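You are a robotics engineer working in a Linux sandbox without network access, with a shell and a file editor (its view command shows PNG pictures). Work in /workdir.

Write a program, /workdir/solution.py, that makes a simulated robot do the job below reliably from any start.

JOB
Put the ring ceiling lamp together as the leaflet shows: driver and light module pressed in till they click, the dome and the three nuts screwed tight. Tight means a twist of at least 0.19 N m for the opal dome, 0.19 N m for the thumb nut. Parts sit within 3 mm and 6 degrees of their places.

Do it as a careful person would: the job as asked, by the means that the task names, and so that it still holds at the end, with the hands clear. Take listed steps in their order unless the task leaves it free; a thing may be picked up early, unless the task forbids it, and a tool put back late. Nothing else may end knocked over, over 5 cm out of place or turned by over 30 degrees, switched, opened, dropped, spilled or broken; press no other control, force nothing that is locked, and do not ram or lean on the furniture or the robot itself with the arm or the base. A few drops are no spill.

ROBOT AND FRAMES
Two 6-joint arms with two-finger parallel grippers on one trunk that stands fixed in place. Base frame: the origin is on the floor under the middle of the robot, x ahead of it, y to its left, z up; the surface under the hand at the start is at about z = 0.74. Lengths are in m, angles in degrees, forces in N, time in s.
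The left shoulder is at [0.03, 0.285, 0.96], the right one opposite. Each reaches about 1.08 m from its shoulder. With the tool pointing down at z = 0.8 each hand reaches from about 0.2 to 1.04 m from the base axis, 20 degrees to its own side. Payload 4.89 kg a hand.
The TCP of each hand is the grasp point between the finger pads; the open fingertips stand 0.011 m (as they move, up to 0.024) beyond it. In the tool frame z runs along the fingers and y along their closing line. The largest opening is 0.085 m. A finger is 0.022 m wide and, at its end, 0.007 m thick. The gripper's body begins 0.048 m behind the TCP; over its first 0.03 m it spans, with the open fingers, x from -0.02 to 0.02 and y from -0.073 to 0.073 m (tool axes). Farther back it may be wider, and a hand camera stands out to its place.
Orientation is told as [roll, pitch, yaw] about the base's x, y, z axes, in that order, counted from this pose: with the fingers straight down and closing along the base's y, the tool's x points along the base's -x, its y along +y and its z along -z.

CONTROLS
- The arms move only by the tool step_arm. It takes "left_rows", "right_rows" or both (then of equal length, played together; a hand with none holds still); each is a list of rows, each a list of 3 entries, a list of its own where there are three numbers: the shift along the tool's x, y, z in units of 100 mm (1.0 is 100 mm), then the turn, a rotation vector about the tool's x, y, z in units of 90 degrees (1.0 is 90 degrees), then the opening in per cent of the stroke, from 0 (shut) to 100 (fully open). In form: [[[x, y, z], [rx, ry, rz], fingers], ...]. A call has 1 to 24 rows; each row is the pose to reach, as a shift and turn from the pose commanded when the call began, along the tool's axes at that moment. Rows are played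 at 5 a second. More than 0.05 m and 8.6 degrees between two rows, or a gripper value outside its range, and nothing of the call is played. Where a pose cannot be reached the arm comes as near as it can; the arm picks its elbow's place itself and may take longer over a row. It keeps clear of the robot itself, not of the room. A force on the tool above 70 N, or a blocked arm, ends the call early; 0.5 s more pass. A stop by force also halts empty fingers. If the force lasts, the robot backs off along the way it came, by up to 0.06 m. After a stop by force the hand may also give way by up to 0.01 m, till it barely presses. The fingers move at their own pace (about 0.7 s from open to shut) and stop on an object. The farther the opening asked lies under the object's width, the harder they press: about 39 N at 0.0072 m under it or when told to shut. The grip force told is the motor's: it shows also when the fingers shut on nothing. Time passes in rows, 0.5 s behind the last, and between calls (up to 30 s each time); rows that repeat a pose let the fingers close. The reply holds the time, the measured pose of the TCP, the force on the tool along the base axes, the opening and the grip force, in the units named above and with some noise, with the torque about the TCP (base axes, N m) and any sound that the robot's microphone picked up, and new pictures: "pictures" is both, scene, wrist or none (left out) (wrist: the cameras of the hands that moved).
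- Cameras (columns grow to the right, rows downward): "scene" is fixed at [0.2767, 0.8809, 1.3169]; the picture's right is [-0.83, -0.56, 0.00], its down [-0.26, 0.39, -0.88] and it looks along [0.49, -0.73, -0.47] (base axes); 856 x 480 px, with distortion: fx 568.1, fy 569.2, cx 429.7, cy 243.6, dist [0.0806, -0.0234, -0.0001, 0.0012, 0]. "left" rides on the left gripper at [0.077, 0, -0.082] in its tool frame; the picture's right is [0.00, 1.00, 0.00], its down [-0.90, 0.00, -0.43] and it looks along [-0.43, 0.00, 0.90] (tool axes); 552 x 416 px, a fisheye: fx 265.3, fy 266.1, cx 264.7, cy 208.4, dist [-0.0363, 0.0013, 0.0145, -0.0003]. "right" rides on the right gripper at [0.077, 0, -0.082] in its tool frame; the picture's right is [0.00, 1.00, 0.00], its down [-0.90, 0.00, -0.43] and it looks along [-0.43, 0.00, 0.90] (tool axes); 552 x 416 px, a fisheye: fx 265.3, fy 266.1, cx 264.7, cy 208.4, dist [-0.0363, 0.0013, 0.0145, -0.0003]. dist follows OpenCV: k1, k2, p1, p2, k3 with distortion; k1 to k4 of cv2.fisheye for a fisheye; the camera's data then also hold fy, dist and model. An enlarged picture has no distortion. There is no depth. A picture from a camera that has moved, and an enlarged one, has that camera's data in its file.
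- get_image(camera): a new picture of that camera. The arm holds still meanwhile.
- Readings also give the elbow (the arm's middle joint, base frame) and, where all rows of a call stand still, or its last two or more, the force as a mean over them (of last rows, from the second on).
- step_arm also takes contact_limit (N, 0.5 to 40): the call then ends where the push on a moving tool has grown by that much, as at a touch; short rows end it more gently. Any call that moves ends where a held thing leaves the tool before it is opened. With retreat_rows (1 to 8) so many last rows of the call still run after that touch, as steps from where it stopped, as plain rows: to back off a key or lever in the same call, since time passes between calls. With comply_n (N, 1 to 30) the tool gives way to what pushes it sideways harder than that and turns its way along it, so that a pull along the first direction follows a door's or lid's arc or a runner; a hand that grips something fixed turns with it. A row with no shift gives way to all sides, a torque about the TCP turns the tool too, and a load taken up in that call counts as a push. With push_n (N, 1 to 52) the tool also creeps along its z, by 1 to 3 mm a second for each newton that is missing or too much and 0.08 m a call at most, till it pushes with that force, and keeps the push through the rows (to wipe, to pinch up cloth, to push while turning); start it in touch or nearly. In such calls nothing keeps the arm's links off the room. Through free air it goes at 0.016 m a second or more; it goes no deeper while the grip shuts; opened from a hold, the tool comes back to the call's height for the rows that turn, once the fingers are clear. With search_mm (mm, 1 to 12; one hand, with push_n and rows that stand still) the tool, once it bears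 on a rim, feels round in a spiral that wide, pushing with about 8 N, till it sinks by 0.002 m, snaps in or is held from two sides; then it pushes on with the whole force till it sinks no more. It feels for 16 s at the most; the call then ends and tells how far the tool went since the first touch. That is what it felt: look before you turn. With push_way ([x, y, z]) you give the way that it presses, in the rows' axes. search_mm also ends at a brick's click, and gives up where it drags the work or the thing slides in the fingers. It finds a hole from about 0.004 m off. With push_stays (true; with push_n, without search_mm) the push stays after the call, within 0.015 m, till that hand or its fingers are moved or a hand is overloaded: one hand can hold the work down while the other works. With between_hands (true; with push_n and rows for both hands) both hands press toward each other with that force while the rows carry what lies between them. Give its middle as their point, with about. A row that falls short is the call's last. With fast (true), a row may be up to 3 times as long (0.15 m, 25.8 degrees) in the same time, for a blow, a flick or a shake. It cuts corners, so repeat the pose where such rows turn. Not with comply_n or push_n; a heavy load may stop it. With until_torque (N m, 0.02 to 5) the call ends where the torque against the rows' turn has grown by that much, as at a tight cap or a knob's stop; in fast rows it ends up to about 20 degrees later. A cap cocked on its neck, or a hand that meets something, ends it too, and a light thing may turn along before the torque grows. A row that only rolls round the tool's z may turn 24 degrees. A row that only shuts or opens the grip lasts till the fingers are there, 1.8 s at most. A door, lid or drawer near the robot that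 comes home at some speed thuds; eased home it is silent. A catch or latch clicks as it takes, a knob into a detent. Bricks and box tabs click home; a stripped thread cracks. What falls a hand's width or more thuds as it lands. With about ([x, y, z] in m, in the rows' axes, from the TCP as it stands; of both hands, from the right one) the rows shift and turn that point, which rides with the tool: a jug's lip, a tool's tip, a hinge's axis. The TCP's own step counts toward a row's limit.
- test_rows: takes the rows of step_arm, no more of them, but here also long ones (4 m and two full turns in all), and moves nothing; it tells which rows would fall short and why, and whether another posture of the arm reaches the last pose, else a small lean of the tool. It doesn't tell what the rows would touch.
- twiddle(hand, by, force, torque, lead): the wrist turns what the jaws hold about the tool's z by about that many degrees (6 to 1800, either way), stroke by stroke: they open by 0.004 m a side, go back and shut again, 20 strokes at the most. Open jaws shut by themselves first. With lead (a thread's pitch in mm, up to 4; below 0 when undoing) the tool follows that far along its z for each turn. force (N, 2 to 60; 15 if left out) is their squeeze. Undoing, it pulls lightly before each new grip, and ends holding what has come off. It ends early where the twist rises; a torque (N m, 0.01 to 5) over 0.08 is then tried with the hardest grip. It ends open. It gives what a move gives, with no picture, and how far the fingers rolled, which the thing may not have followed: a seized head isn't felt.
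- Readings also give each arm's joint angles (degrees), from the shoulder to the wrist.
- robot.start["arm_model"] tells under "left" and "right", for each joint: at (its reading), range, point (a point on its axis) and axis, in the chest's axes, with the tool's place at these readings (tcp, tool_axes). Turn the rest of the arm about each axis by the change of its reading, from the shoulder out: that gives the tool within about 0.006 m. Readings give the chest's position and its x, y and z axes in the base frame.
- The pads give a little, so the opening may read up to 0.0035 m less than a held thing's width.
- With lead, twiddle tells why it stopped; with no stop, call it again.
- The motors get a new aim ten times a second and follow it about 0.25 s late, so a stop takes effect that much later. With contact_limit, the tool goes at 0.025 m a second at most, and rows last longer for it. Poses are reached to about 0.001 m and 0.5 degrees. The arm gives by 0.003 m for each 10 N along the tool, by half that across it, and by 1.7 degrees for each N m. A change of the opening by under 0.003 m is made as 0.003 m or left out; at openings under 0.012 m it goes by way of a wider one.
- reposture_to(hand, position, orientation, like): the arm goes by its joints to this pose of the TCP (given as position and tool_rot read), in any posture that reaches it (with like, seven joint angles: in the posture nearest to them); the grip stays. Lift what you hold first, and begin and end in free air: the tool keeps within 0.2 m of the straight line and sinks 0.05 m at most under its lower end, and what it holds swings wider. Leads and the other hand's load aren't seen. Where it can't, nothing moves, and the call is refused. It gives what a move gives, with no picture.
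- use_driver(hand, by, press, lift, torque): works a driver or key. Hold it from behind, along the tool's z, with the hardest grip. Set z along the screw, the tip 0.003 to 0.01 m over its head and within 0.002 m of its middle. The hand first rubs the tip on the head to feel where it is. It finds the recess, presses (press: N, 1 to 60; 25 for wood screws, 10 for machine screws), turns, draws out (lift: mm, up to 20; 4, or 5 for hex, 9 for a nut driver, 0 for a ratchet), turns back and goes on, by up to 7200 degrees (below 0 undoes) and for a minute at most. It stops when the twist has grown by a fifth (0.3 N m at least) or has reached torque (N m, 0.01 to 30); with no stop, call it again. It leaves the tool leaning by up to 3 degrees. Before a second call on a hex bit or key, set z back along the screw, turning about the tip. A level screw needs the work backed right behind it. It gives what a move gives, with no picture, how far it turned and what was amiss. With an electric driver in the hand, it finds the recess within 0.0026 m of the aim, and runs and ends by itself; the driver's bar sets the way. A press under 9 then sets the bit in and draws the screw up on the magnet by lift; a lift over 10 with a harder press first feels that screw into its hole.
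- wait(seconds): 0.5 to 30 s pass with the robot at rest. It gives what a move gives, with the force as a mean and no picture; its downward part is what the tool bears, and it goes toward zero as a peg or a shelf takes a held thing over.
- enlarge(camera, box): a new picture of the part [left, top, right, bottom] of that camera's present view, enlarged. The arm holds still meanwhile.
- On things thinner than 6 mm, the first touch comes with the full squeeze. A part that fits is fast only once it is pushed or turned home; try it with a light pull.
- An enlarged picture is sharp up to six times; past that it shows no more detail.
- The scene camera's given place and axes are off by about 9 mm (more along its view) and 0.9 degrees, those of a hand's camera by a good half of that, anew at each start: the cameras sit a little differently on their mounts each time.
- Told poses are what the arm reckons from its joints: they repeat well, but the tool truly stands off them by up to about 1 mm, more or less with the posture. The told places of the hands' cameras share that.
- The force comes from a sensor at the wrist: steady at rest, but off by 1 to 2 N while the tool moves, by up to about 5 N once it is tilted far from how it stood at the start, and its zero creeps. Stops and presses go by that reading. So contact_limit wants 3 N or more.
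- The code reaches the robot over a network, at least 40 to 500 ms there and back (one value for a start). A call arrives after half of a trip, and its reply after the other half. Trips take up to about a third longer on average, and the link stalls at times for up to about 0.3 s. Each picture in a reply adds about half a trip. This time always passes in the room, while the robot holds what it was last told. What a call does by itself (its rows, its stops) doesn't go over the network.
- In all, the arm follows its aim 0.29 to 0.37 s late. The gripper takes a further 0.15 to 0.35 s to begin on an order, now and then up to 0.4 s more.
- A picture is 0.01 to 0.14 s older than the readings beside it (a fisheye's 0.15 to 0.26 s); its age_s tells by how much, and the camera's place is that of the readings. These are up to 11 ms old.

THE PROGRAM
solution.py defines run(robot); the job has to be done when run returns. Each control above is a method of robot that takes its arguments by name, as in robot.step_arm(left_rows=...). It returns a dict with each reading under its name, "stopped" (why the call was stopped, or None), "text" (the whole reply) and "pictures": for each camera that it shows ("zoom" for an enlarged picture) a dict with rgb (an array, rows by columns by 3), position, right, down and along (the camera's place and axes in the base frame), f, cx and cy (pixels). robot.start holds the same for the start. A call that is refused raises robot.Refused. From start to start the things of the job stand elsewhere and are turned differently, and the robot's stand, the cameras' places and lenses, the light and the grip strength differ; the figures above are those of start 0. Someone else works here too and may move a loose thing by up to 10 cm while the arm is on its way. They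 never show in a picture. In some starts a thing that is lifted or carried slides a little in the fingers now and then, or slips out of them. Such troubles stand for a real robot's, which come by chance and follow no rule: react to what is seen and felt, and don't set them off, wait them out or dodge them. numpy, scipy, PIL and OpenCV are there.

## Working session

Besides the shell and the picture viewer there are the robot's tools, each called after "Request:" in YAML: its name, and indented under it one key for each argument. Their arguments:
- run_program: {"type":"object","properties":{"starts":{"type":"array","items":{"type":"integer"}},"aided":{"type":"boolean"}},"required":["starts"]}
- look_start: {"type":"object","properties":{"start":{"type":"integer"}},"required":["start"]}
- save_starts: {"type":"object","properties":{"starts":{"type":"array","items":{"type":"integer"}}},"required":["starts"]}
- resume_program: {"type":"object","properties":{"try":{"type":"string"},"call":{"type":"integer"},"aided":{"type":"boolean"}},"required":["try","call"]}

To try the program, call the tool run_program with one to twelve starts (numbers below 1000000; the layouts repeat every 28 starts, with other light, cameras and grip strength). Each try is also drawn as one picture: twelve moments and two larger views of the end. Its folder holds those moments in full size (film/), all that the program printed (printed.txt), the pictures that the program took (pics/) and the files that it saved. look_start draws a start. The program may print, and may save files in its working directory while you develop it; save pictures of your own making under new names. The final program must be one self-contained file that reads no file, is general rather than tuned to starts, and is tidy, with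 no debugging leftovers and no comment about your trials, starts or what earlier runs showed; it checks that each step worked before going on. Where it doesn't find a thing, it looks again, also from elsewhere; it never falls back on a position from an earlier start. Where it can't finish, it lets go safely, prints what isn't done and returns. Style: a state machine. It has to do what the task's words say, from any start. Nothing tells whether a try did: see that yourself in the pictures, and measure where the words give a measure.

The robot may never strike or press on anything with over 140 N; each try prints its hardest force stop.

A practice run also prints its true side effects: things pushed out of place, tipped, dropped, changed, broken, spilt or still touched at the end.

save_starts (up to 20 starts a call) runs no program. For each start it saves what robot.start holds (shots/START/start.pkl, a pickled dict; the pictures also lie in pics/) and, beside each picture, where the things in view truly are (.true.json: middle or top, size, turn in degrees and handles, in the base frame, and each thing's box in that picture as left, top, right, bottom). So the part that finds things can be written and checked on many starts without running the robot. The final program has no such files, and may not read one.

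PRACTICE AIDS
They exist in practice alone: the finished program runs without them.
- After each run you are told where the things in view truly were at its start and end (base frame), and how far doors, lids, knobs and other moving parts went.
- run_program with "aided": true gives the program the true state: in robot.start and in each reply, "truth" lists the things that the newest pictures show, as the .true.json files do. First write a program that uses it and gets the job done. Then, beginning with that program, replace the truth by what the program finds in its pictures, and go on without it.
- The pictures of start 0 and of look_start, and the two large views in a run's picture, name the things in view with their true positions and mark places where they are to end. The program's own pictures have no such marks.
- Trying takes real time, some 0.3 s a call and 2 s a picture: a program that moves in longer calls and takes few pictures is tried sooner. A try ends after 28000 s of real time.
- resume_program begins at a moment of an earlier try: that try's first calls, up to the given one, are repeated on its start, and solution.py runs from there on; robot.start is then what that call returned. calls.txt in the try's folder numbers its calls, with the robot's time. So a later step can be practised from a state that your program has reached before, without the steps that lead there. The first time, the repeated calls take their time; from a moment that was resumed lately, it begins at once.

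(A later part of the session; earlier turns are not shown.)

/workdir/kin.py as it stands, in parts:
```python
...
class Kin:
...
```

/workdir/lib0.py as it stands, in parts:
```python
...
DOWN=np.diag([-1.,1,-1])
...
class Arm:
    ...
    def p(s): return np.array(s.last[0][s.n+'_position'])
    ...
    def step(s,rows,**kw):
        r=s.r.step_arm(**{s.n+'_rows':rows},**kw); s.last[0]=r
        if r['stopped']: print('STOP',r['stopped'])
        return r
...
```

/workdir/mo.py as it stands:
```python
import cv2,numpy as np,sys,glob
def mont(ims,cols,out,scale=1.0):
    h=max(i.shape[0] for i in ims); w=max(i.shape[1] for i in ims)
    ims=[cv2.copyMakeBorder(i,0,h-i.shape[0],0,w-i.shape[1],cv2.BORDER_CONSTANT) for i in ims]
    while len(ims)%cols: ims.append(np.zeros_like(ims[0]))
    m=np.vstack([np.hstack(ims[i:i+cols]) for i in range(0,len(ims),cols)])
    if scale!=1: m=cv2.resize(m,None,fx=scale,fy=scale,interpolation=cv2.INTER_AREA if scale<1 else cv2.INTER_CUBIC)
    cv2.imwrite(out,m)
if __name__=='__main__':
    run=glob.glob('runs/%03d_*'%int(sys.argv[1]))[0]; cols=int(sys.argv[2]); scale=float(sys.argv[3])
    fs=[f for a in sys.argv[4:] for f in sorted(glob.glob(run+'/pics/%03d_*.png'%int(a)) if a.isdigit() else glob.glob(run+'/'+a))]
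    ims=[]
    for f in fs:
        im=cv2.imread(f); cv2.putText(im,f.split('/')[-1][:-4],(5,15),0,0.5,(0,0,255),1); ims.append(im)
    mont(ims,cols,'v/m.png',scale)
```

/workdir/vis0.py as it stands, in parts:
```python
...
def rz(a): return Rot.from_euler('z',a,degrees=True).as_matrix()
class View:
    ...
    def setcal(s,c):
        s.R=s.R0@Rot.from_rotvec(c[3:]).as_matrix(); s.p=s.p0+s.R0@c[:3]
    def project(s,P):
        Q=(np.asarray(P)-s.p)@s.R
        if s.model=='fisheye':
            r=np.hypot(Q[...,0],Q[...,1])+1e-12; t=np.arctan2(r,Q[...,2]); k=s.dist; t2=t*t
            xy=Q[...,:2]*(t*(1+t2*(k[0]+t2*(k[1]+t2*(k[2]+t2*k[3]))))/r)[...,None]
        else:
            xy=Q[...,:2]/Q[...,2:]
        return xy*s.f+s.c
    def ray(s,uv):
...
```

View /workdir/v/m.png

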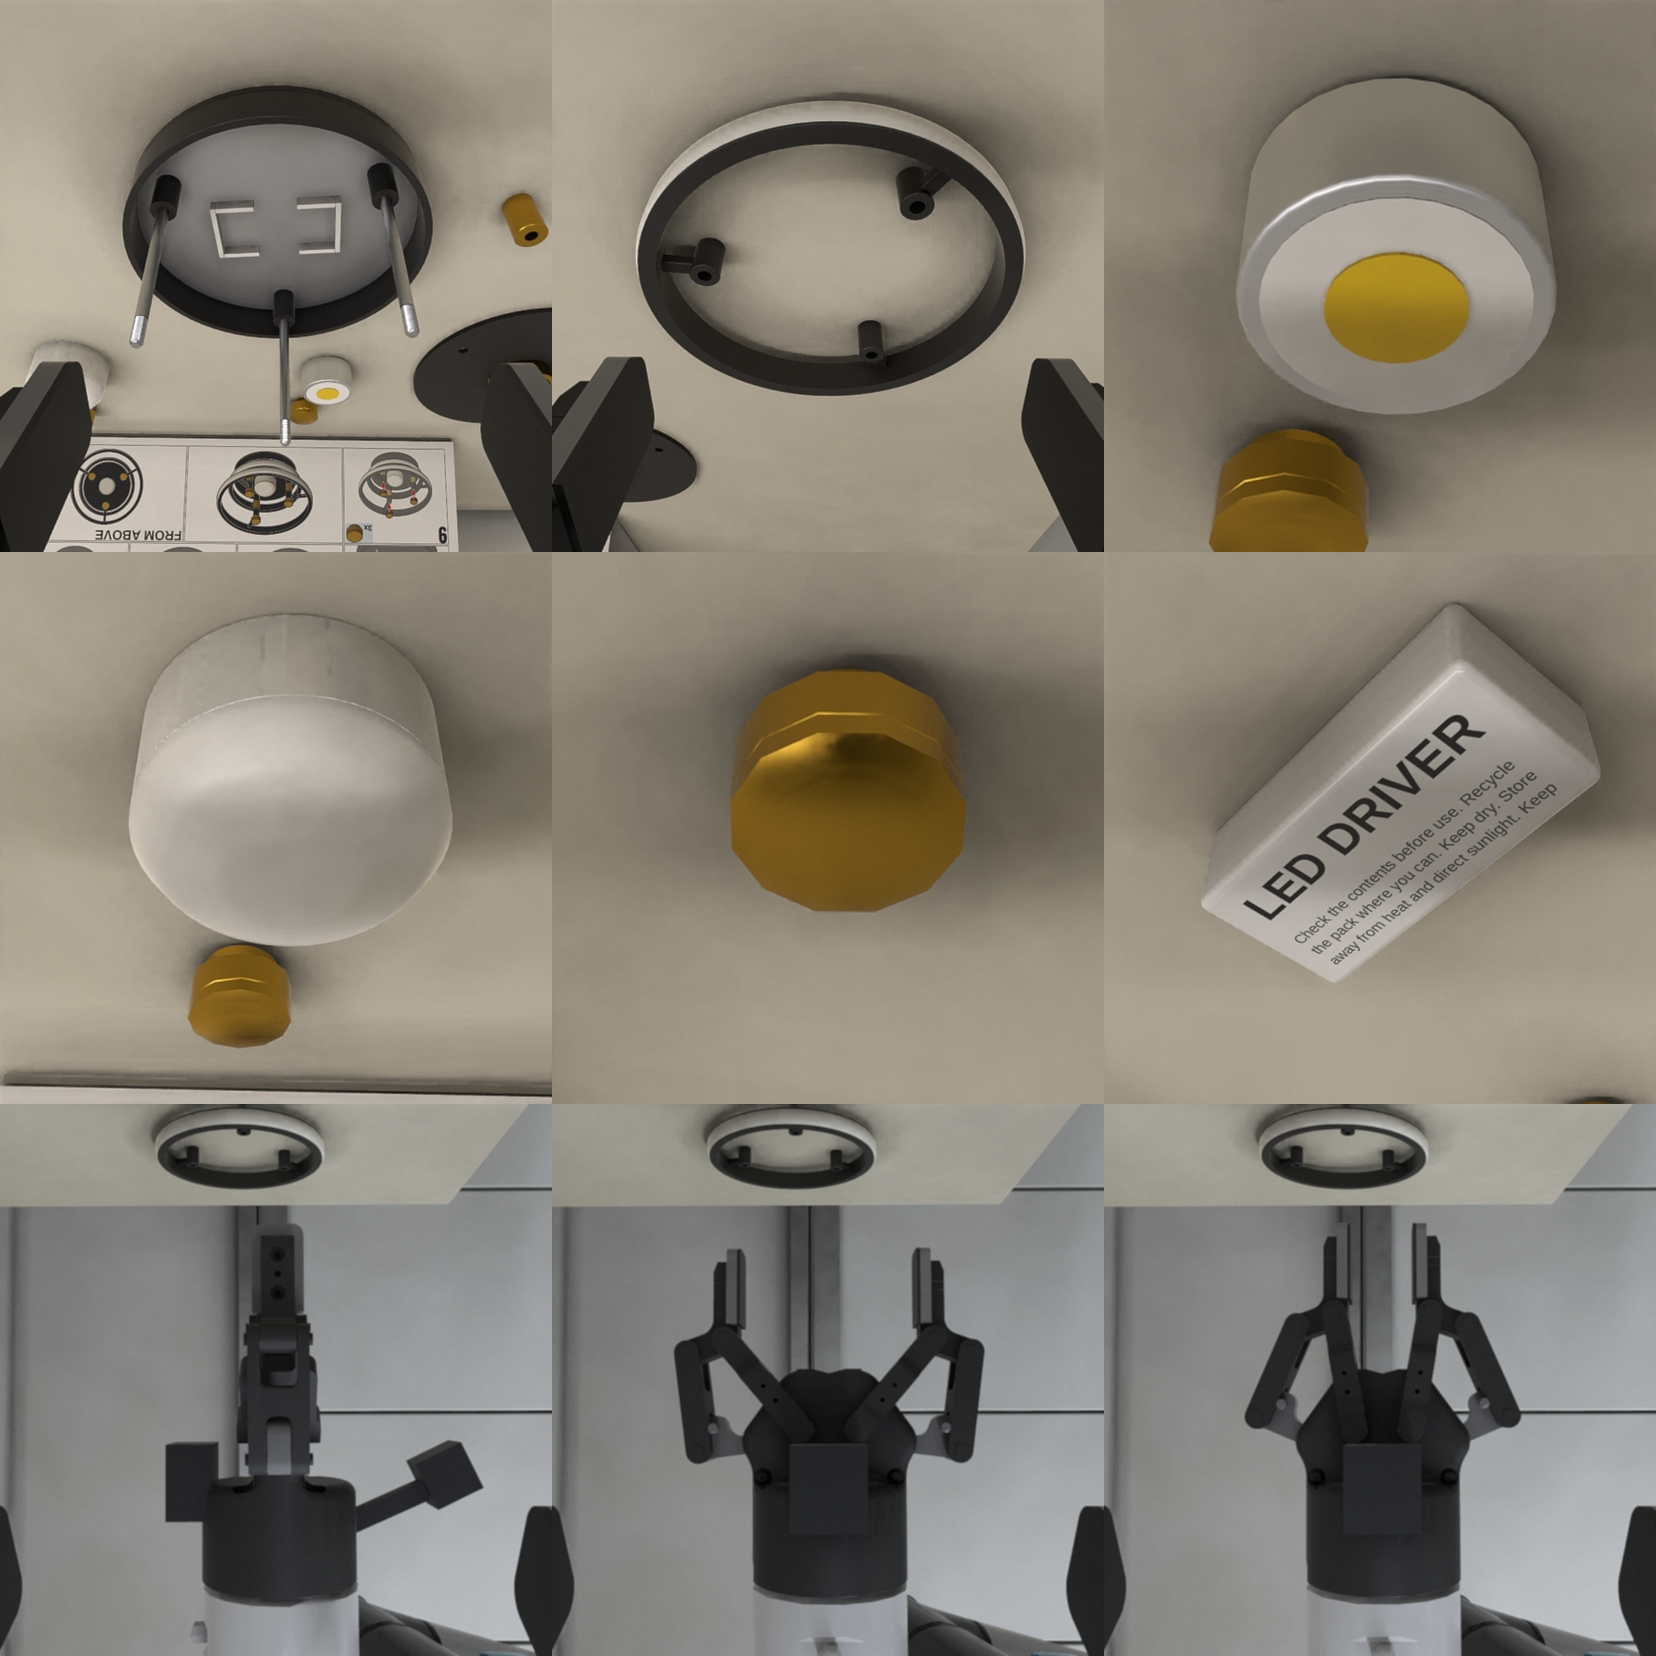

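```bash
cd /workdir; cat > t.py <<'EOF'
import pickle,cv2,numpy as np
from vis0 import *
log=pickle.load(open('runs/004_start3/e2.pkl','rb'))
def tool(i,pts,off=0):
    l=log[i]; v=View(l['pic'])
    for uv in pts:
        d=v.ray(np.array(uv,float)-[0,0]); P=v.p+d*((l['Lp'][1]-off-v.p[1])/d[1]); print(i,uv,((P-l['Lp'])@l['LR']*1000).round(1))
tool(24,[(262,120),(303,120),(245,225),(315,225),(165,338),(218,338),(165,417),(203,385),(356,385),(356,495),(408,355),(452,336),(483,382),(440,405),(358,405),(358,428)])
tool(25,[(175,145),(193,145),(162,160),(162,215),(193,225),(123,245),(135,350),(245,265),(360,145),(378,145),(392,160),(432,245),(420,350),(238,340),(316,340),(238,430),(201,380),(355,380)])
tool(27,[(233,120),(246,120),(220,135),(220,195),(186,215),(141,315),(310,120),(323,120),(336,135),(372,215),(417,315)])
# mount
for l in log[:24:4]:
    v=View(l['pic']); print(((v.p-l['p'])@l['R']).round(4), (l['R'].T@v.R).round(4).ravel())
EOF
python3 t.py
```

```text
24 (262, 120) [-7.3  0.  28.8]
24 (303, 120) [13.6 -0.1 28.8]
24 (245, 225) [-16.    0.1 -25. ]
24 (315, 225) [ 19.4  -0.1 -25.1]
24 (165, 338) [-56.2   0.3 -81.9]
24 (218, 338) [-29.6   0.2 -82. ]
24 (165, 417) [ -55.9    0.3 -121.1]
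24 (203, 385) [ -37.     0.2 -105.3]
24 (356, 385) [  39.4   -0.2 -105.6]
24 (356, 495) [  38.8   -0.2 -159.6]
24 (408, 355) [ 65.5  -0.3 -90.7]
24 (452, 336) [ 87.7  -0.5 -81.3]
24 (483, 382) [ 102.8   -0.5 -104.3]
24 (440, 405) [  81.1   -0.4 -115.6]
24 (358, 405) [  40.3   -0.2 -115.5]
24 (358, 428) [  40.2   -0.2 -126.8]
25 (175, 145) [-0.2 51.3 15.6]
25 (193, 145) [-0.2 42.2 15.6]
25 (162, 160) [-0.2 57.9  7.9]
25 (162, 215) [  0.   57.7 -20.3]
25 (193, 225) [  0.1  41.9 -25.4]
25 (123, 245) [  0.1  77.2 -35.5]
25 (135, 350) [  0.5  70.6 -88.4]
25 (245, 265) [  0.3  15.6 -45.7]
25 (360, 145) [ -0.  -43.   15.6]
25 (378, 145) [ -0.  -52.2  15.5]
25 (392, 160) [  0.  -59.2   7.8]
25 (432, 245) [  0.4 -79.  -35.7]
25 (420, 350) [  0.7 -72.2 -88.5]
25 (238, 340) [  0.5  19.  -83.4]
25 (316, 340) [  0.6 -20.1 -83.5]
25 (238, 430) [   0.9   18.9 -128.1]
25 (201, 380) [   0.7   37.5 -103.3]
25 (355, 380) [   0.8  -39.5 -103.4]
27 (233, 120) [-0.2 22.6 28.7]
27 (246, 120) [-0.2 16.  28.7]
27 (220, 135) [-0.2 29.3 20.9]
27 (220, 195) [  0.   29.2 -10. ]
27 (186, 215) [  0.1  46.4 -20.3]
27 (141, 315) [  0.4  68.8 -70.9]
27 (310, 120) [ -0.2 -16.8  28.6]
27 (323, 120) [ -0.2 -23.4  28.6]
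27 (336, 135) [ -0.1 -30.1  20.9]
27 (372, 215) [  0.2 -48.1 -20.4]
27 (417, 315) [  0.6 -70.3 -71.1]
[ 0.0756 -0.0005 -0.0821] [ 1.600e-03 -9.027e-01 -4.302e-01  1.000e+00  2.000e-03 -5.000e-04
  1.300e-03 -4.302e-01  9.027e-01]
[ 0.0763  0.0007 -0.0824] [ 7.000e-04 -9.020e-01 -4.317e-01  1.000e+00  1.000e-04  1.300e-03
 -1.100e-03 -4.317e-01  9.020e-01]
[ 0.0765 -0.0005 -0.0826] [ 1.200e-03 -9.025e-01 -4.308e-01  1.000e+00  1.600e-03 -5.000e-04
  1.100e-03 -4.308e-01  9.025e-01]
[ 0.0759 -0.0005 -0.0823] [ 9.000e-04 -9.028e-01 -4.301e-01  1.000e+00  9.000e-04  3.000e-04
  2.000e-04 -4.301e-01  9.028e-01]
[ 0.076   0.0005 -0.0819] [ 1.400e-03 -9.021e-01 -4.316e-01  1.000e+00  7.000e-04  1.800e-03
 -1.300e-03 -4.316e-01  9.021e-01]
[ 0.0764 -0.0005 -0.0825] [ 8.000e-04 -9.022e-01 -4.313e-01  1.000e+00  1.000e-03 -1.000e-04
  5.000e-04 -4.313e-01  9.022e-01]
```

```bash
cd /workdir; cat > edge0.py <<'EOF'
from vis0 import *
from scipy.optimize import least_squares
def hidden(P,cam,solids,eps=0.0003):
    d=cam-P; hid=np.zeros(len(P),bool)
    for cx,cy,ri,ro,z0,z1 in solids:
        t0=np.maximum((z0+eps-P[:,2])/d[:,2],0); t1=np.minimum((z1-eps-P[:,2])/d[:,2],1)
        a=P[:,:2]+d[:,:2]*t0[:,None]-[cx,cy]; b=P[:,:2]+d[:,:2]*t1[:,None]-[cx,cy]; e=b-a
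        t=np.clip(-(a*e).sum(1)/((e*e).sum(1)+1e-18),0,1)
        dmin=np.linalg.norm(a+e*t[:,None],axis=1); dmax=np.maximum(np.linalg.norm(a,axis=1),np.linalg.norm(b,axis=1))
        hid|=(t1>t0)&(dmin<ro-eps)&(dmax>ri+eps)
    return hid
def circle(c,r,z,n):
    a=np.arange(n)*2*np.pi/n; N=np.c_[np.cos(a),np.sin(a),0*a]
    return np.array([c[0],c[1],z])+r*N, N
def flanks(c,r,z0,z1,n,cam):
    d=cam[:2]-c; D=np.linalg.norm(d); b=np.arctan2(d[1],d[0]); h=np.arccos(min(r/D,1))
    a=np.repeat([b+h,b-h],n); N=np.c_[np.cos(a),np.sin(a),0*a]
    return np.c_[c[0]+r*N[:,0],c[1]+r*N[:,1],np.tile(np.linspace(z0,z1,n),2)],N
EOF
cat > t2.py <<'EOF'
import pickle,cv2,numpy as np
from edge0 import *
log=pickle.load(open('runs/004_start3/e2.pkl','rb'))
from mo import mont
ims=[]
for i,box in ((0,(100,160,200,360)),(1,(150,80,450,460)),(4,(100,100,450,450)),(7,(80,80,480,480))):
    im=log[i]['pic']['rgb'][box[1]:box[3],box[0]:box[2],::-1]; s=700/im.shape[0]
    im=(255*(im/255.)**0.6).astype(np.uint8)
    ims.append(cv2.resize(im,None,fx=s,fy=s,interpolation=cv2.INTER_CUBIC)[::-1,::-1])
cv2.imwrite('v/m.png',np.hstack(ims)[:,:2000])
EOF
python3 t2.py
```

```text
(no output)
```

View /workdir/v/m.png

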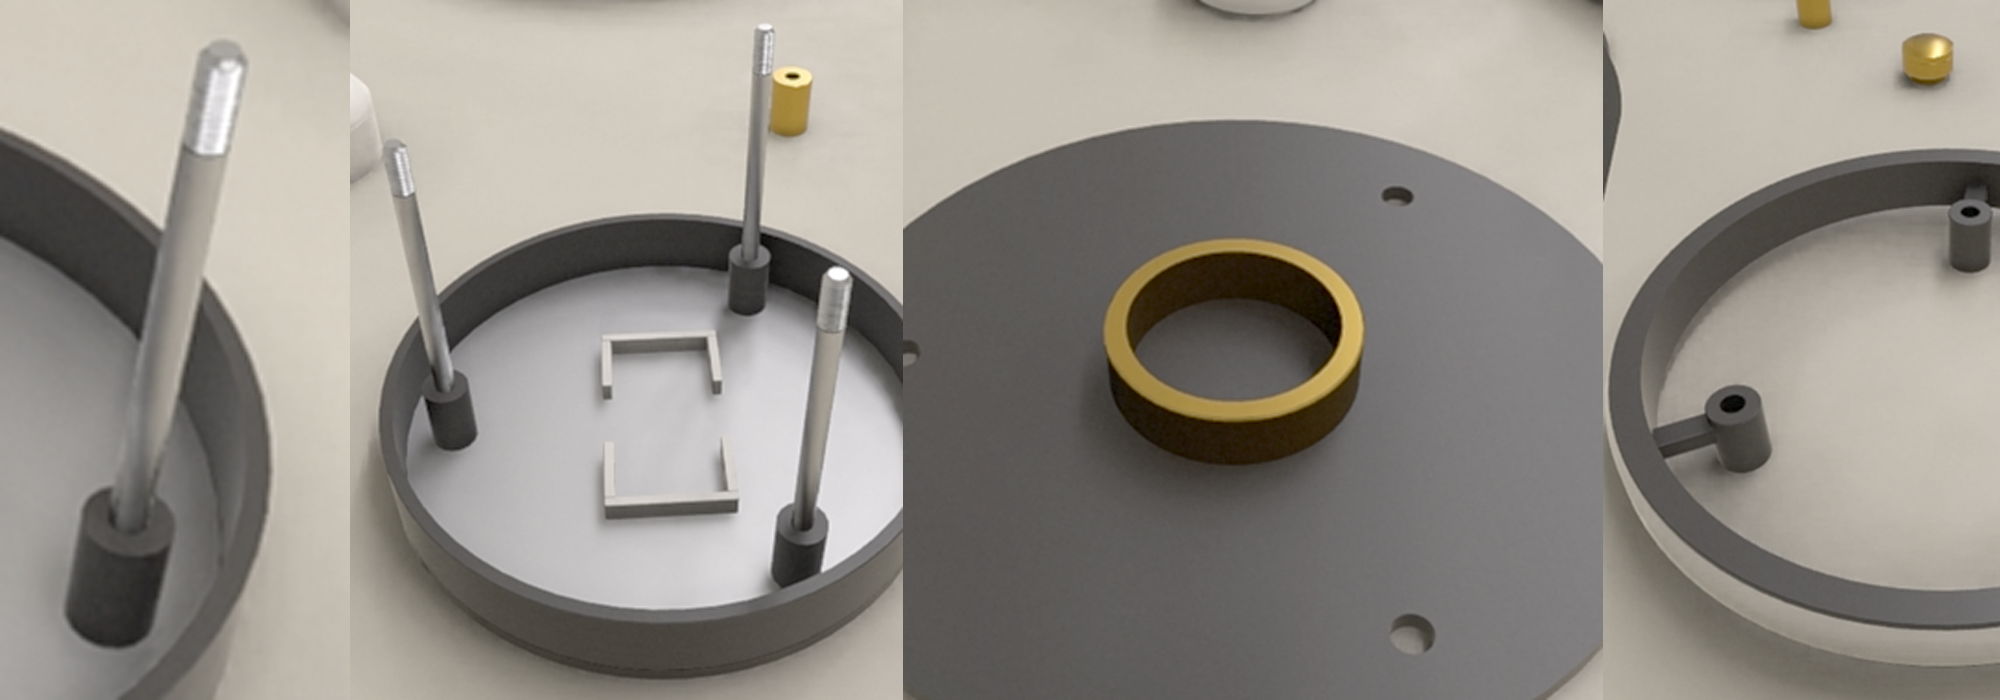

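```bash
cd /workdir; cat > ba0.py <<'EOF'
import pickle,cv2,numpy as np,sys
from edge0 import *
from mo import mont
log=pickle.load(open('runs/004_start3/e2.pkl','rb'))[:24]
log1=pickle.load(open('runs/003_start3/e1.pkl','rb'))
for i in (1,4,7,10): log1[i]['tag']='lamp canopy'; log.append(log1[i])
for i in (13,15,17,19,21,23,25): log.append(log1[i])
USE_TOOL=len(sys.argv)>1 and sys.argv[1]=='tool'
M=np.array([[0,-.9025,-.4307],[1,0,0],[0,-.4307,.9025]]); u,_,vt=np.linalg.svd(M); M=u@vt
views=[]
for l in log:
    v=View(l['pic']); v.tag=l['tag']
    if USE_TOOL:
        Rt=v.R0@M.T; v.p0=l['p']+Rt@np.array([.077,0,-.082])
    views.append(v)
G=dict(tx=0,ty=0,tz=0,rx=0,ry=0,rz=0,table=.74,
 cx=.677,cy=.142,cyaw=np.radians(-86),cR=.085,cRi=.081,cH=.028,cF=.004,sR=.065,bR=.007,bH=.028,sr=.003,sH=.112,
 klx=.0335,kly=.0165,kw=.003,kH=.010,
 px=.847,py=.341,pyaw=np.radians(-93),pR=.0845,pH=.003,coR=.0245,coRi=.0205,coH=.017,phr=.0036,pS=.065,
 gx=.595,gy=.546,gyaw=np.radians(-67),gR=.098,gRi=.088,gH=.028,gbR=.008,gbH=.022,gbr=.0035,gS=.065,
 mx=.843,my=.183,mR=.02,mH=.022,mD=.009,mDH=.023,mW=.017,
 vx=.509,vy=.385,vR=.009,vH=.026,vr=.0036)
def model(tag,g,cam):
    E=[];S=[]
    def add(name,PN,kind,ch,pol,sel=None):
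        P,N=PN; T=np.cross([0,0,1.],N) if kind=='c' else (np.tile([0,0,1.],(len(P),1)) if kind=='f' else np.cross([0,0,1.],N))
        near=((cam-P)*N).sum(1)
        m=np.ones(len(P),bool) if sel is None else (near>0.004 if sel=='near' else near<-0.004)
        E.append((name,P,N,T,ch,pol,m))
    z=g['table']
    if tag=='lamp canopy':
        c=np.array([g['cx'],g['cy']])
        add('top',circle(c,g['cR'],z+g['cH'],90),'c','gray',1,'far'); add('bot',circle(c,g['cR'],z,90),'c','gray',1,'near')
        add('in',circle(c,g['cRi'],z+g['cH'],90),'c','gray',-1,'near'); add('floor',circle(c,g['cRi'],z+g['cF'],90),'c','gray',-1,'far')
        S.append((*c,g['cRi'],g['cR'],z,z+g['cH']))
        for k in range(3):
            a=g['cyaw']+np.pi/2+k*2*np.pi/3; s=c+g['sR']*np.array([np.cos(a),np.sin(a)])
            add('boss',flanks(s,g['bR'],z+.008,z+g['bH']-.003,5,cam),'f','gray',1)
            add('bossb',circle(s,g['bR'],z+g['cF'],16),'c','gray',1,'near')
            add('bosst',circle(s,g['bR'],z+g['bH'],16),'c','gray',1,'far')
            add('stud',flanks(s,g['sr'],z+.04,z+.108,20,cam),'f','gray',0)
            add('tip',circle(s,g['sr']*.62,z+g['sH'],12),'c','gray',0,'far')
            S+= [(*s,-1,g['bR'],z,z+g['bH']),(*s,-1,g['sr'],z,z+g['sH']-.002)]
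        R=rz(np.degrees(g['cyaw']))
        for sx in(1,-1):
            for off,pol in((0,1),(g['kw'],-1)):
                t=np.linspace(-.012,.012,6); P=np.c_[0*t+sx*(g['klx']+off),t,0*t+z+g['kH']]@R.T+np.r_[c,0]; add('clip',(P,np.tile(R@[sx,0,0],(6,1))),'c','gray',pol)
                for sy in(1,-1):
                    t=np.linspace(.018,.03,4); P=np.c_[sx*t,0*t+sy*(g['kly']+off),0*t+z+g['kH']]@R.T+np.r_[c,0]; add('clip',(P,np.tile(R@[0,sy,0],(4,1))),'c','gray',pol)
    if tag=='cover plate':
        c=np.array([g['px'],g['py']])
        add('ptop',circle(c,g['pR'],z+g['pH'],90),'c','gray',1,'far'); add('pbot',circle(c,g['pR'],z,90),'c','gray',1,'near')
        add('co',circle(c,g['coR'],z+g['coH'],40),'c','brass',-1); add('ci',circle(c,g['coRi'],z+g['coH'],40),'c','brass',1)
        for k in range(3):
            a=g['pyaw']+np.pi/2+k*2*np.pi/3; s=c+g['pS']*np.array([np.cos(a),np.sin(a)])
            add('hole',circle(s,g['phr'],z+g['pH'],16),'c','gray',0)
    if tag=='small light ring':
        c=np.array([g['gx'],g['gy']])
        add('gtop',circle(c,g['gR'],z+g['gH'],90),'c','gray',1); add('gin',circle(c,g['gRi'],z+g['gH'],90),'c','gray',-1,'near'); add('gbot',circle(c,g['gRi'],z,90),'c','gray',-1,'far')
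        S.append((*c,g['gRi'],g['gR'],z,z+g['gH']))
        for k in range(3):
            a=g['gyaw']+np.pi/2+k*2*np.pi/3; s=c+g['gS']*np.array([np.cos(a),np.sin(a)])
            add('gboss',flanks(s,g['gbR'],z+.003,z+g['gbH']-.003,5,cam),'f','gray',1)
            add('gbossb',circle(s,g['gbR'],z,16),'c','gray',1,'near')
            add('gbosst',circle(s,g['gbR'],z+g['gbH'],16),'c','gray',1,'far')
            add('ghole',circle(s,g['gbr'],z+g['gbH'],12),'c','gray',1)
    if tag=='light module':
        c=np.array([g['mx'],g['my']])
        add('disc',circle(c,g['mD'],z+g['mDH'],30),'c','brass',-1); add('mw',circle(c,g['mW'],z+g['mH'],30),'c','gray',0)
        add('mb',circle(c,g['mR'],z,40),'c','gray',0,'near'); add('mf',flanks(c,g['mR'],z+.003,z+.018,8,cam),'f','gray',0)
    if tag=='spacer sleeve':
        c=np.array([g['vx'],g['vy']])
        add('vt',circle(c,g['vR'],z+g['vH'],30),'c','brass',-1,'far'); add('vh',circle(c,g['vr'],z+g['vH'],20),'c','gray',1)
        add('vb',circle(c,g['vR'],z,30),'c','brass',-1,'near'); add('vf',flanks(c,g['vR'],z+.003,z+.023,8,cam),'f','brass',-1)
    return E,S
def cal(g): return np.array([g[k] for k in('tx','ty','tz','rx','ry','rz')])
def measure(v,g,mm):
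    v.setcal(cal(g)); E,S=model(v.tag,g,v.p); out=[]
    for name,P,N,T,ch,pol,m in E:
        u=v.project(P); t=v.project(P+1e-4*T)-u; n=np.c_[t[:,1],-t[:,0]]; n/=np.linalg.norm(n,axis=1)[:,None]
        n*=np.sign((n*(v.project(P+1e-4*N)-u)).sum(1))[:,None]
        L=max(2.5,mm*1e-3*v.f[0]/np.linalg.norm(P-v.p,axis=1).mean()); o=np.arange(-L-2,L+2.01,.5)
        X=u[:,None]+o[None,:,None]*n[:,None]
        prof=ndimage.map_coordinates(v.ch[ch],[X[...,1],X[...,0]],order=1,mode='nearest')
        d=ndimage.gaussian_filter1d(prof,1.6,axis=1,order=1)*2; d=np.abs(d) if pol==0 else d*pol
        k=np.argmax(d[:,3:-3],1)+3; i=np.arange(len(P)); a,b,c=d[i,k-1],d[i,k],d[i,k+1]
        off=o[k]+.25*(a-c)/np.minimum(a-2*b+c,-1e-6)
        ok=m&~hidden(P,v.p,S)&(b>2.5)&(b>=a)&(b>=c)&(u>5).all(1)&(u<546).all(1)
        out.append((name,ok,u+off[:,None]*n,n,u))
    return out
def resid(g,vs,ms):
    r=[]
    for v,m in zip(vs,ms):
        v.setcal(cal(g)); E,S=model(v.tag,g,v.p)
        for e,(name,ok,q,n,_) in zip(E,m): r.append(((v.project(e[1])-q)*n).sum(1)[ok])
    return np.concatenate(r)
def solve(keys,vs,mm):
    ms=[measure(v,G,mm) for v in vs]; x0=np.array([G[k] for k in keys],float)
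    f=lambda x: np.r_[resid({**G,**dict(zip(keys,x0+x*1e-3))},vs,ms),x*.05]
    s=least_squares(f,np.zeros(len(keys)),loss='cauchy',f_scale=max(.4,mm/2),max_nfev=12)
    G.update(zip(keys,x0+s.x*1e-3)); print(mm,len(s.fun),'med',np.median(np.abs(s.fun)).round(3)); return ms
def draw(vs,out):
    ims=[]
    for v in vs:
        im=cv2.resize(v.pic['rgb'][:,:,::-1],None,fx=1.5,fy=1.5,interpolation=cv2.INTER_CUBIC)
        for name,ok,q,n,u in measure(v,G,1):
            for p,pp in zip(u[ok],q[ok]): cv2.circle(im,tuple(((p+.5)*1.5*16-8).astype(int)),14,(0,255,0) if np.linalg.norm(p-pp)<.8 else (0,0,255),-1,cv2.LINE_AA,4)
        ims.append(im)
    mont(ims,2,out)
if __name__=='__main__':
    C=['tx','ty','tz','rx','ry','rz']
    vs=[v for v in views if v.tag in('lamp canopy','cover plate','small light ring','light module','spacer sleeve')]
    for mm in(6,4,3): solve(C,vs,mm)
    for mm in(3,2,2,1.5,1,1): solve(list(G),vs,mm)
    print({k:round(float(x*1000),2) for k,x in G.items()})
    pickle.dump(G,open('G0.pkl','wb'))
    draw([vs[0],vs[1],vs[4],vs[7]],'v/m.png')
EOF
time python3 ba0.py
```

```text
6 5133 med 2.427
4 5245 med 2.083
3 5189 med 1.962
3 5237 med 0.427
2 5220 med 0.373
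2 5222 med 0.372
1.5 5151 med 0.349
1 5109 med 0.336
1 5106 med 0.334
{'tx': -2.78, 'ty': 4.76, 'tz': -1.26, 'rx': 1.18, 'ry': -0.08, 'rz': -2.78, 'table': 741.34, 'cx': 677.73, 'cy': 140.63, 'cyaw': -1500.14, 'cR': 85.24, 'cRi': 81.16, 'cH': 26.81, 'cF': 5.0, 'sR': 66.33, 'bR': 6.84, 'bH': 27.38, 'sr': 2.98, 'sH': 112.16, 'klx': 33.67, 'kly': 16.59, 'kw': 2.79, 'kH': 11.74, 'px': 848.1, 'py': 340.12, 'pyaw': -1630.05, 'pR': 85.27, 'pH': 3.46, 'coR': 24.58, 'coRi': 20.39, 'coH': 16.39, 'phr': 3.61, 'pS': 66.12, 'gx': 596.95, 'gy': 544.73, 'gyaw': -1164.48, 'gR': 98.49, 'gRi': 91.64, 'gH': 27.2, 'gbR': 7.72, 'gbH': 21.95, 'gbr': 3.63, 'gS': 66.26, 'mx': 843.84, 'my': 181.65, 'mR': 19.99, 'mH': 23.17, 'mD': 9.06, 'mDH': 23.58, 'mW': 17.05, 'vx': 510.07, 'vy': 384.09, 'vR': 8.94, 'vH': 25.98, 'vr': 3.65}
real	1m21.645s
user	1m30.086s
sys	0m0.528s
```

View /workdir/v/m.png

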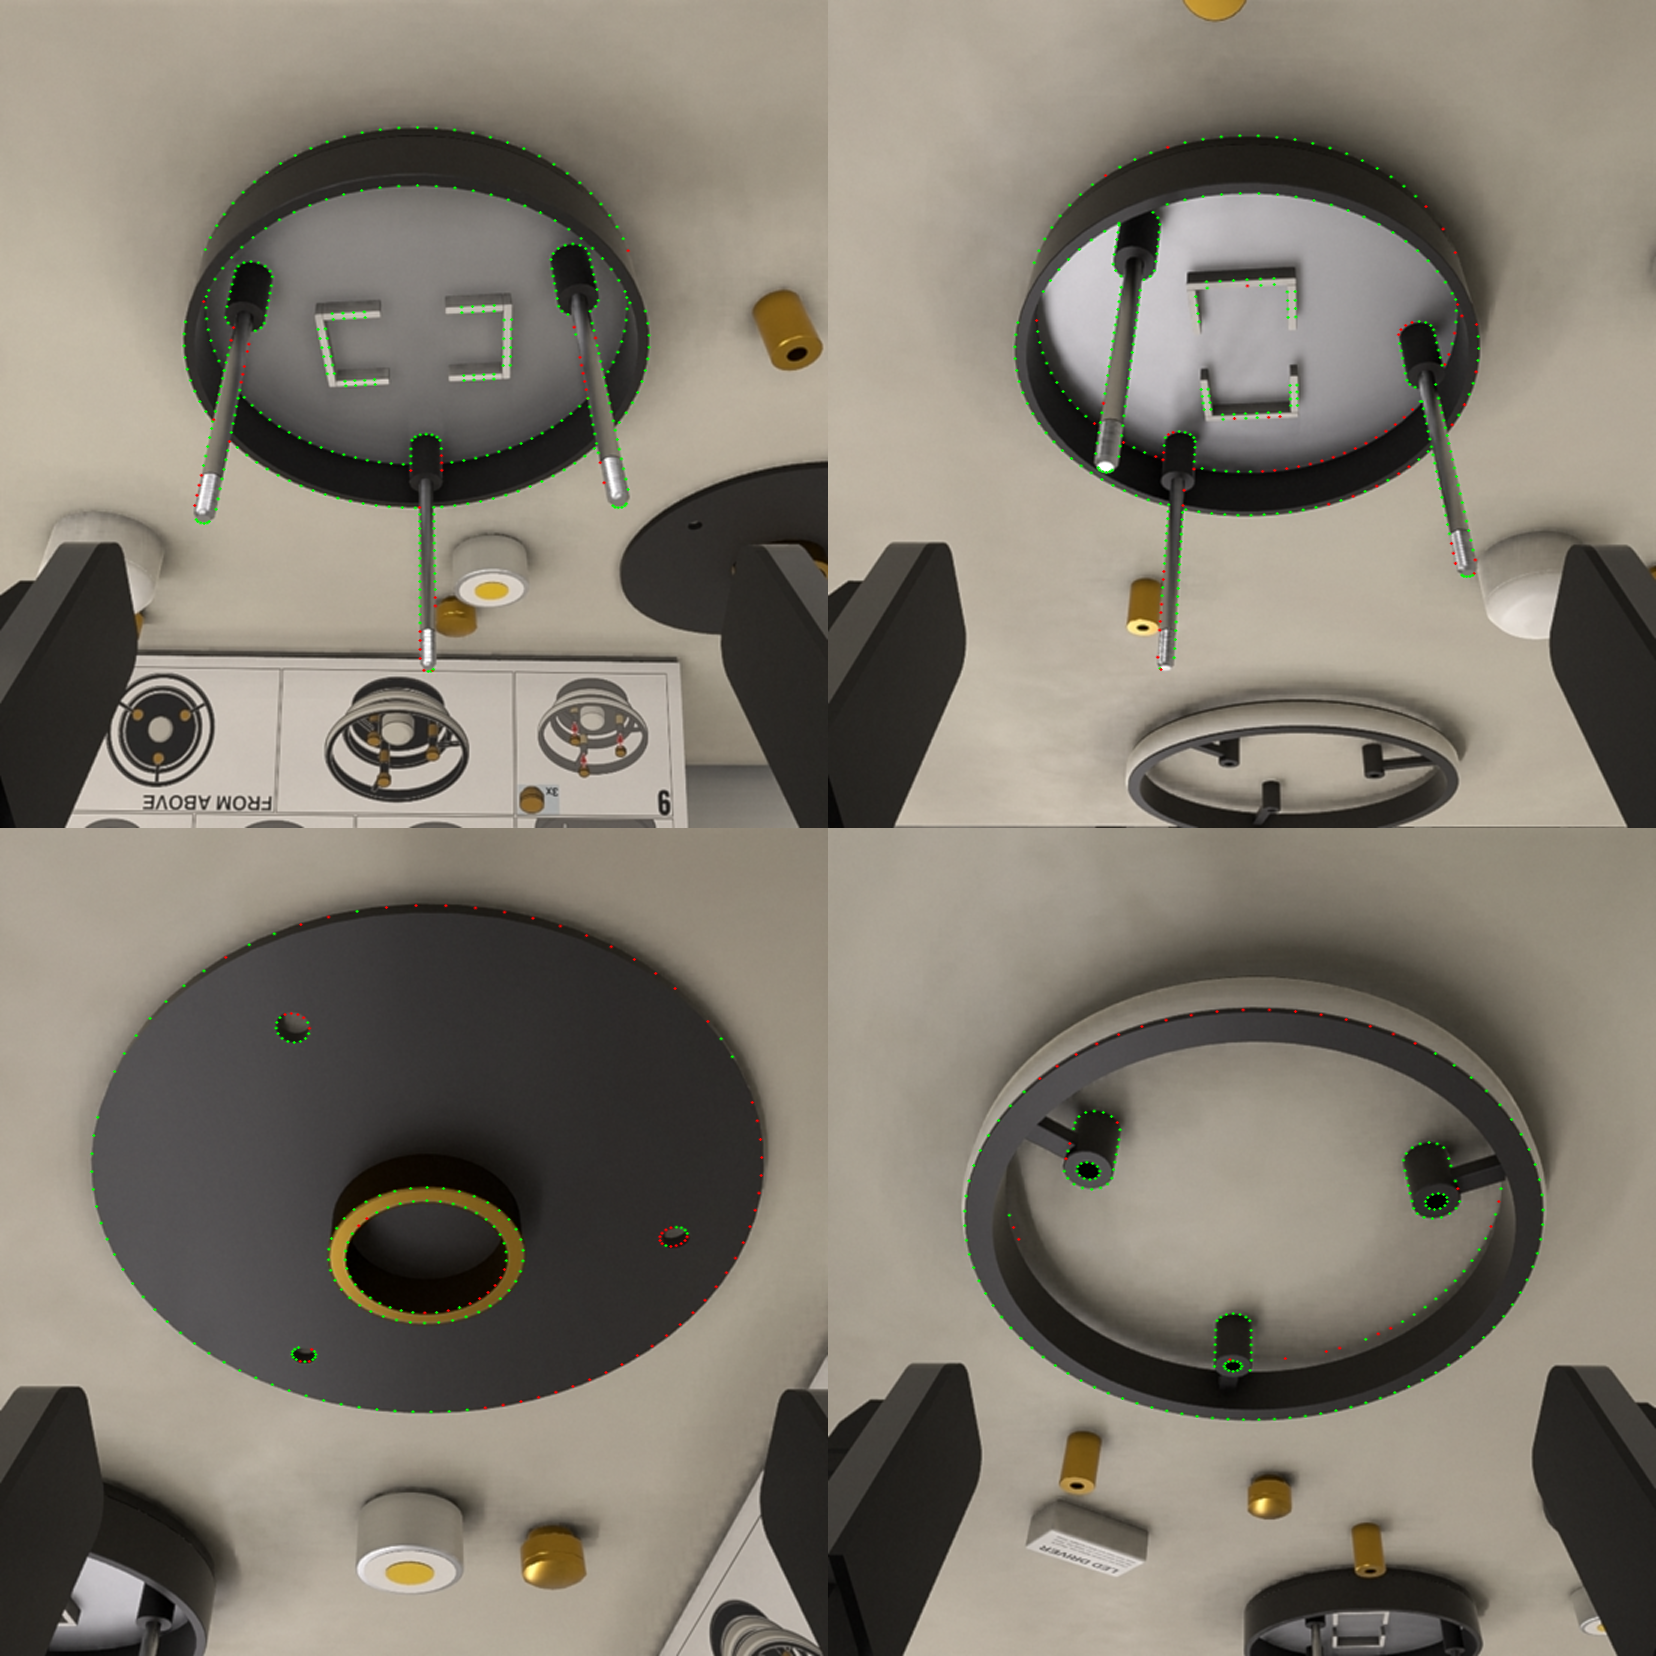

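```bash
cd /workdir; cp G0.pkl G0_cam.pkl; python3 ba0.py tool; cat > t.py <<'EOF'
import pickle,numpy as np
from vis0 import *
from kin import *
st=pickle.load(open('shots/3/start.pkl','rb'))
k=Kin(st['arm_model']['left'],st['chest position'])
log=pickle.load(open('runs/004_start3/e2.pkl','rb'))[:24]+pickle.load(open('runs/003_start3/e1.pkl','rb'))[1:12:3]
M=np.array([[0,-.9025,-.4307],[1,0,0],[0,-.4307,.9025]]); u,_,vt=np.linalg.svd(M); M=u@vt
for l in log:
    v=View(l['pic']); Rt=v.R0@M.T
    d=v.p0-Rt@[.077,0,-.082]-l['p']
    print(l['tag'][:10],l['p'].round(2),np.round(l['q'])[[0,5,6]],'cam-tool world',(d*1000).round(1),Rot.from_matrix(Rt@l['R'].T).as_rotvec(degrees=True).round(2))
EOF
python3 t.py
```

```text
6 5105 med 2.096
4 5280 med 1.577
3 5234 med 1.478
3 5277 med 0.46
2 5235 med 0.413
2 5210 med 0.409
1.5 5115 med 0.371
1 5102 med 0.34
1 5097 med 0.336
{'tx': -2.2, 'ty': 4.49, 'tz': -0.66, 'rx': 0.69, 'ry': -1.85, 'rz': 0.62, 'table': 740.42, 'cx': 676.96, 'cy': 141.15, 'cyaw': -1503.87, 'cR': 85.31, 'cRi': 81.11, 'cH': 26.57, 'cF': 4.99, 'sR': 66.34, 'bR': 6.85, 'bH': 27.33, 'sr': 2.99, 'sH': 112.09, 'klx': 33.68, 'kly': 16.6, 'kw': 2.8, 'kH': 11.58, 'px': 847.49, 'py': 340.65, 'pyaw': -1634.27, 'pR': 85.24, 'pH': 3.4, 'coR': 24.59, 'coRi': 20.4, 'coH': 16.35, 'phr': 3.7, 'pS': 66.17, 'gx': 596.18, 'gy': 545.38, 'gyaw': -1168.93, 'gR': 98.55, 'gRi': 91.24, 'gH': 26.63, 'gbR': 7.73, 'gbH': 21.57, 'gbr': 3.56, 'gS': 66.29, 'mx': 843.16, 'my': 182.3, 'mR': 19.95, 'mH': 23.01, 'mD': 9.04, 'mDH': 23.43, 'mW': 17.04, 'vx': 509.3, 'vy': 384.92, 'vR': 8.91, 'vH': 25.98, 'vr': 3.65}
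lamp canop [0.56 0.14 0.93] [18. 97. 17.] cam-tool world [ 1.2 -0.5  0.6] [-0.1   0.03  0.05]
lamp canop [0.68 0.26 0.93] [ -6.  68. -96.] cam-tool world [ 0.7 -0.8  0.5] [-0.05 -0.02  0.08]
lamp canop [0.65 0.14 0.96] [13. 89. 13.] cam-tool world [ 1.1 -0.6  0.5] [-0.09  0.02  0.09]
cover plat [0.78 0.34 0.86] [-5. 89. -5.] cam-tool world [ 0.6 -0.2  0.6] [-0.03  0.04  0.11]
cover plat [0.85 0.41 0.86] [ -15.   71. -106.] cam-tool world [ 0.8 -0.6  0.7] [-0.07 -0.05  0.06]
cover plat [0.84 0.34 0.88] [-4. 90. -4.] cam-tool world [ 0.6 -0.3  0.4] [-0.1   0.02  0.06]
small ligh [0.5  0.55 0.9 ] [-40.  78. -39.] cam-tool world [ 1.1 -0.7  0.7] [-0.04  0.01  0.08]
small ligh [0.59 0.65 0.9 ] [ -42.   76. -134.] cam-tool world [ 0.8 -1.   0.7] [-0.02 -0.03  0.02]
small ligh [0.57 0.55 0.93] [-27.  93. -27.] cam-tool world [ 0.6 -0.5  0.6] [-0.05 -0.    0.08]
lamp drive [0.48 0.29 0.82] [-0. 90. -0.] cam-tool world [ 1.2 -0.7  0.6] [-0.03  0.    0.05]
lamp drive [0.5  0.3  0.82] [ -11.   75. -101.] cam-tool world [ 1.  -0.6  0.5] [-0.06 -0.07  0.1 ]
lamp drive [0.51 0.29 0.83] [-0. 90. -1.] cam-tool world [ 0.7 -0.3  0.3] [-0.08 -0.01  0.02]
light modu [0.83 0.18 0.82] [ 8. 92.  8.] cam-tool world [ 1.  -0.5  0.5] [-0.02  0.04  0.05]
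light modu [0.84 0.2  0.82] [  2.  76. -88.] cam-tool world [ 1.  -0.9  0.5] [-0.01 -0.02  0.1 ]
light modu [0.86 0.18 0.83] [ 7. 89.  7.] cam-tool world [ 0.6 -0.2  0.6] [-0.08 -0.    0.06]
opal dome [ 0.8  -0.02  0.84] [24. 98. 23.] cam-tool world [ 0.8 -0.7  0.3] [-0.06  0.02  0.01]
opal dome [0.83 0.01 0.84] [ 14.  71. -75.] cam-tool world [ 0.7 -1.   0.4] [-0.06 -0.05  0.1 ]
opal dome [ 0.84 -0.02  0.87] [20. 87. 15.] cam-tool world [ 0.8 -0.4  0.6] [-0.08 -0.02  0.  ]
spacer sle [0.49 0.39 0.82] [-16.  86. -15.] cam-tool world [ 1.  -0.6  0.4] [-0.08  0.03  0.01]
spacer sle [0.51 0.4  0.82] [ -22.   77. -113.] cam-tool world [ 1.  -0.7  0.8] [-0.04 -0.02  0.03]
spacer sle [0.52 0.39 0.83] [-12.  92. -12.] cam-tool world [ 0.8 -0.5  0.5] [-0.02 -0.04  0.05]
thumb nut [0.59 0.34 0.82] [-7. 88. -6.] cam-tool world [ 1.3 -0.3  0.5] [-0.02 -0.02  0.04]
thumb nut [0.61 0.36 0.82] [ -14.   76. -104.] cam-tool world [ 0.6 -0.6  0.6] [ 0.03 -0.09  0.05]
thumb nut [0.62 0.34 0.83] [-5. 91. -5.] cam-tool world [ 0.8 -0.6  0.6] [-0.09 -0.02  0.05]
canopy [0.65 0.14 0.93] [13. 90. 13.] cam-tool world [ 0.8 -0.2  0.3] [-0.17 -0.16  0.04]
canopy [0.67 0.17 0.93] [ 10.  90. -70.] cam-tool world [ 1.  -0.6  0.5] [ 0.02 -0.05  0.17]
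canopy [0.7  0.16 0.93] [  11.   90. -139.] cam-tool world [ 0.9 -0.6  0.3] [-0.09 -0.05  0.23]
canopy [0.67 0.11 0.93] [16. 90. 96.] cam-tool world [ 0.5 -0.4  0.3] [-0.12 -0.08 -0.12]
```

```bash
cd /workdir
cat > e3.py <<'EOF'
def run(robot):
    last=[robot.start]; L=Arm(robot,'left',last); Rr=Arm(robot,'right',last)
    C=[L.p.copy(),DOWN@np.eye(3)]
    C[1]=L.R
    def play(poses,**kw):
        rows=[[list(C[1].T@(p-C[0])*10),list(Rot.from_matrix(C[1].T@R).as_rotvec(degrees=True)/90),100] for p,R in poses]
        L.step(rows,**kw); C[0],C[1]=poses[-1]
    def line(p,R,n):
        rv=Rot.from_matrix(R@C[1].T).as_rotvec()
        return [(C[0]+(p-C[0])*t,Rot.from_rotvec(rv*t).as_matrix()@C[1]) for t in np.arange(1,n+1)/n]
    def err():
        return np.r_[(L.p-C[0])*1000,Rot.from_matrix(L.R@C[1].T).as_rotvec(degrees=True)]
    rng=np.random.default_rng(0)
    base=np.array([.75,.1,.93])
    play(line(base,DOWN,12)); print(err().round(2))
    for mode in('direct','slow','above','dither','dither2','iter'):
        E=[]
        for i in range(8):
            p=base+rng.uniform(-.004,.004,3); R=Rot.from_rotvec(rng.uniform(-1,1,3),degrees=True).as_matrix()@DOWN
            if mode=='direct': play([(p,R)]*2)
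            if mode=='slow': play(line(p,R,8)+[(p,R)])
            if mode=='above': play([(p+[0,0,z],R) for z in(.01,.02,.02,.015,.01,.005,0,0)])
            if mode in('dither','dither2'):
                d=np.array([.002,.002,.002]); w=np.array([.8,.8,.8])
                seq=(1,-.8,.6,-.45,.3,-.15,0,0) if mode=='dither' else (1,1,-.7,-.7,.45,.45,-.25,-.25,.1,.1,0,0)
                play([(p+d*a,Rot.from_rotvec(w*a,degrees=True).as_matrix()@R) for a in seq])
            if mode=='iter':
                play([(p,R)]*2); out=[]
                for j in range(4):
                    e=np.r_[(L.p-p)*1000,Rot.from_matrix(L.R@R.T).as_rotvec(degrees=True)]; out.append('%.1f/%.1f'%(np.hypot(*e[:2]),np.abs(e[3:]).max()))
                    play([(C[0]-e[:3]/1000*.8,Rot.from_rotvec(-e[3:]*.8,degrees=True).as_matrix()@C[1])]*2)
                print(out)
            E.append(err())
        E=np.array(E); print(mode,'mean',E.mean(0).round(2),'sd',E.std(0).round(2))
        if mode in('direct','dither2'): print(E.round(2))
    # a slow ramp, reading at each step
    for ax in range(3):
        out=[]; p0=C[0].copy(); m0=L.p
        for s in [1]*8+[-1]*8:
            d=np.zeros(3); d[ax]=s*.0004; play([(C[0]+d,C[1])]); out.append(round((L.p-m0)[ax]*1000,1))
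        print('ramp',ax,[float(x) for x in out])
EOF
cat lib0.py e3.py > solution.py
```

```text
(no output)
```

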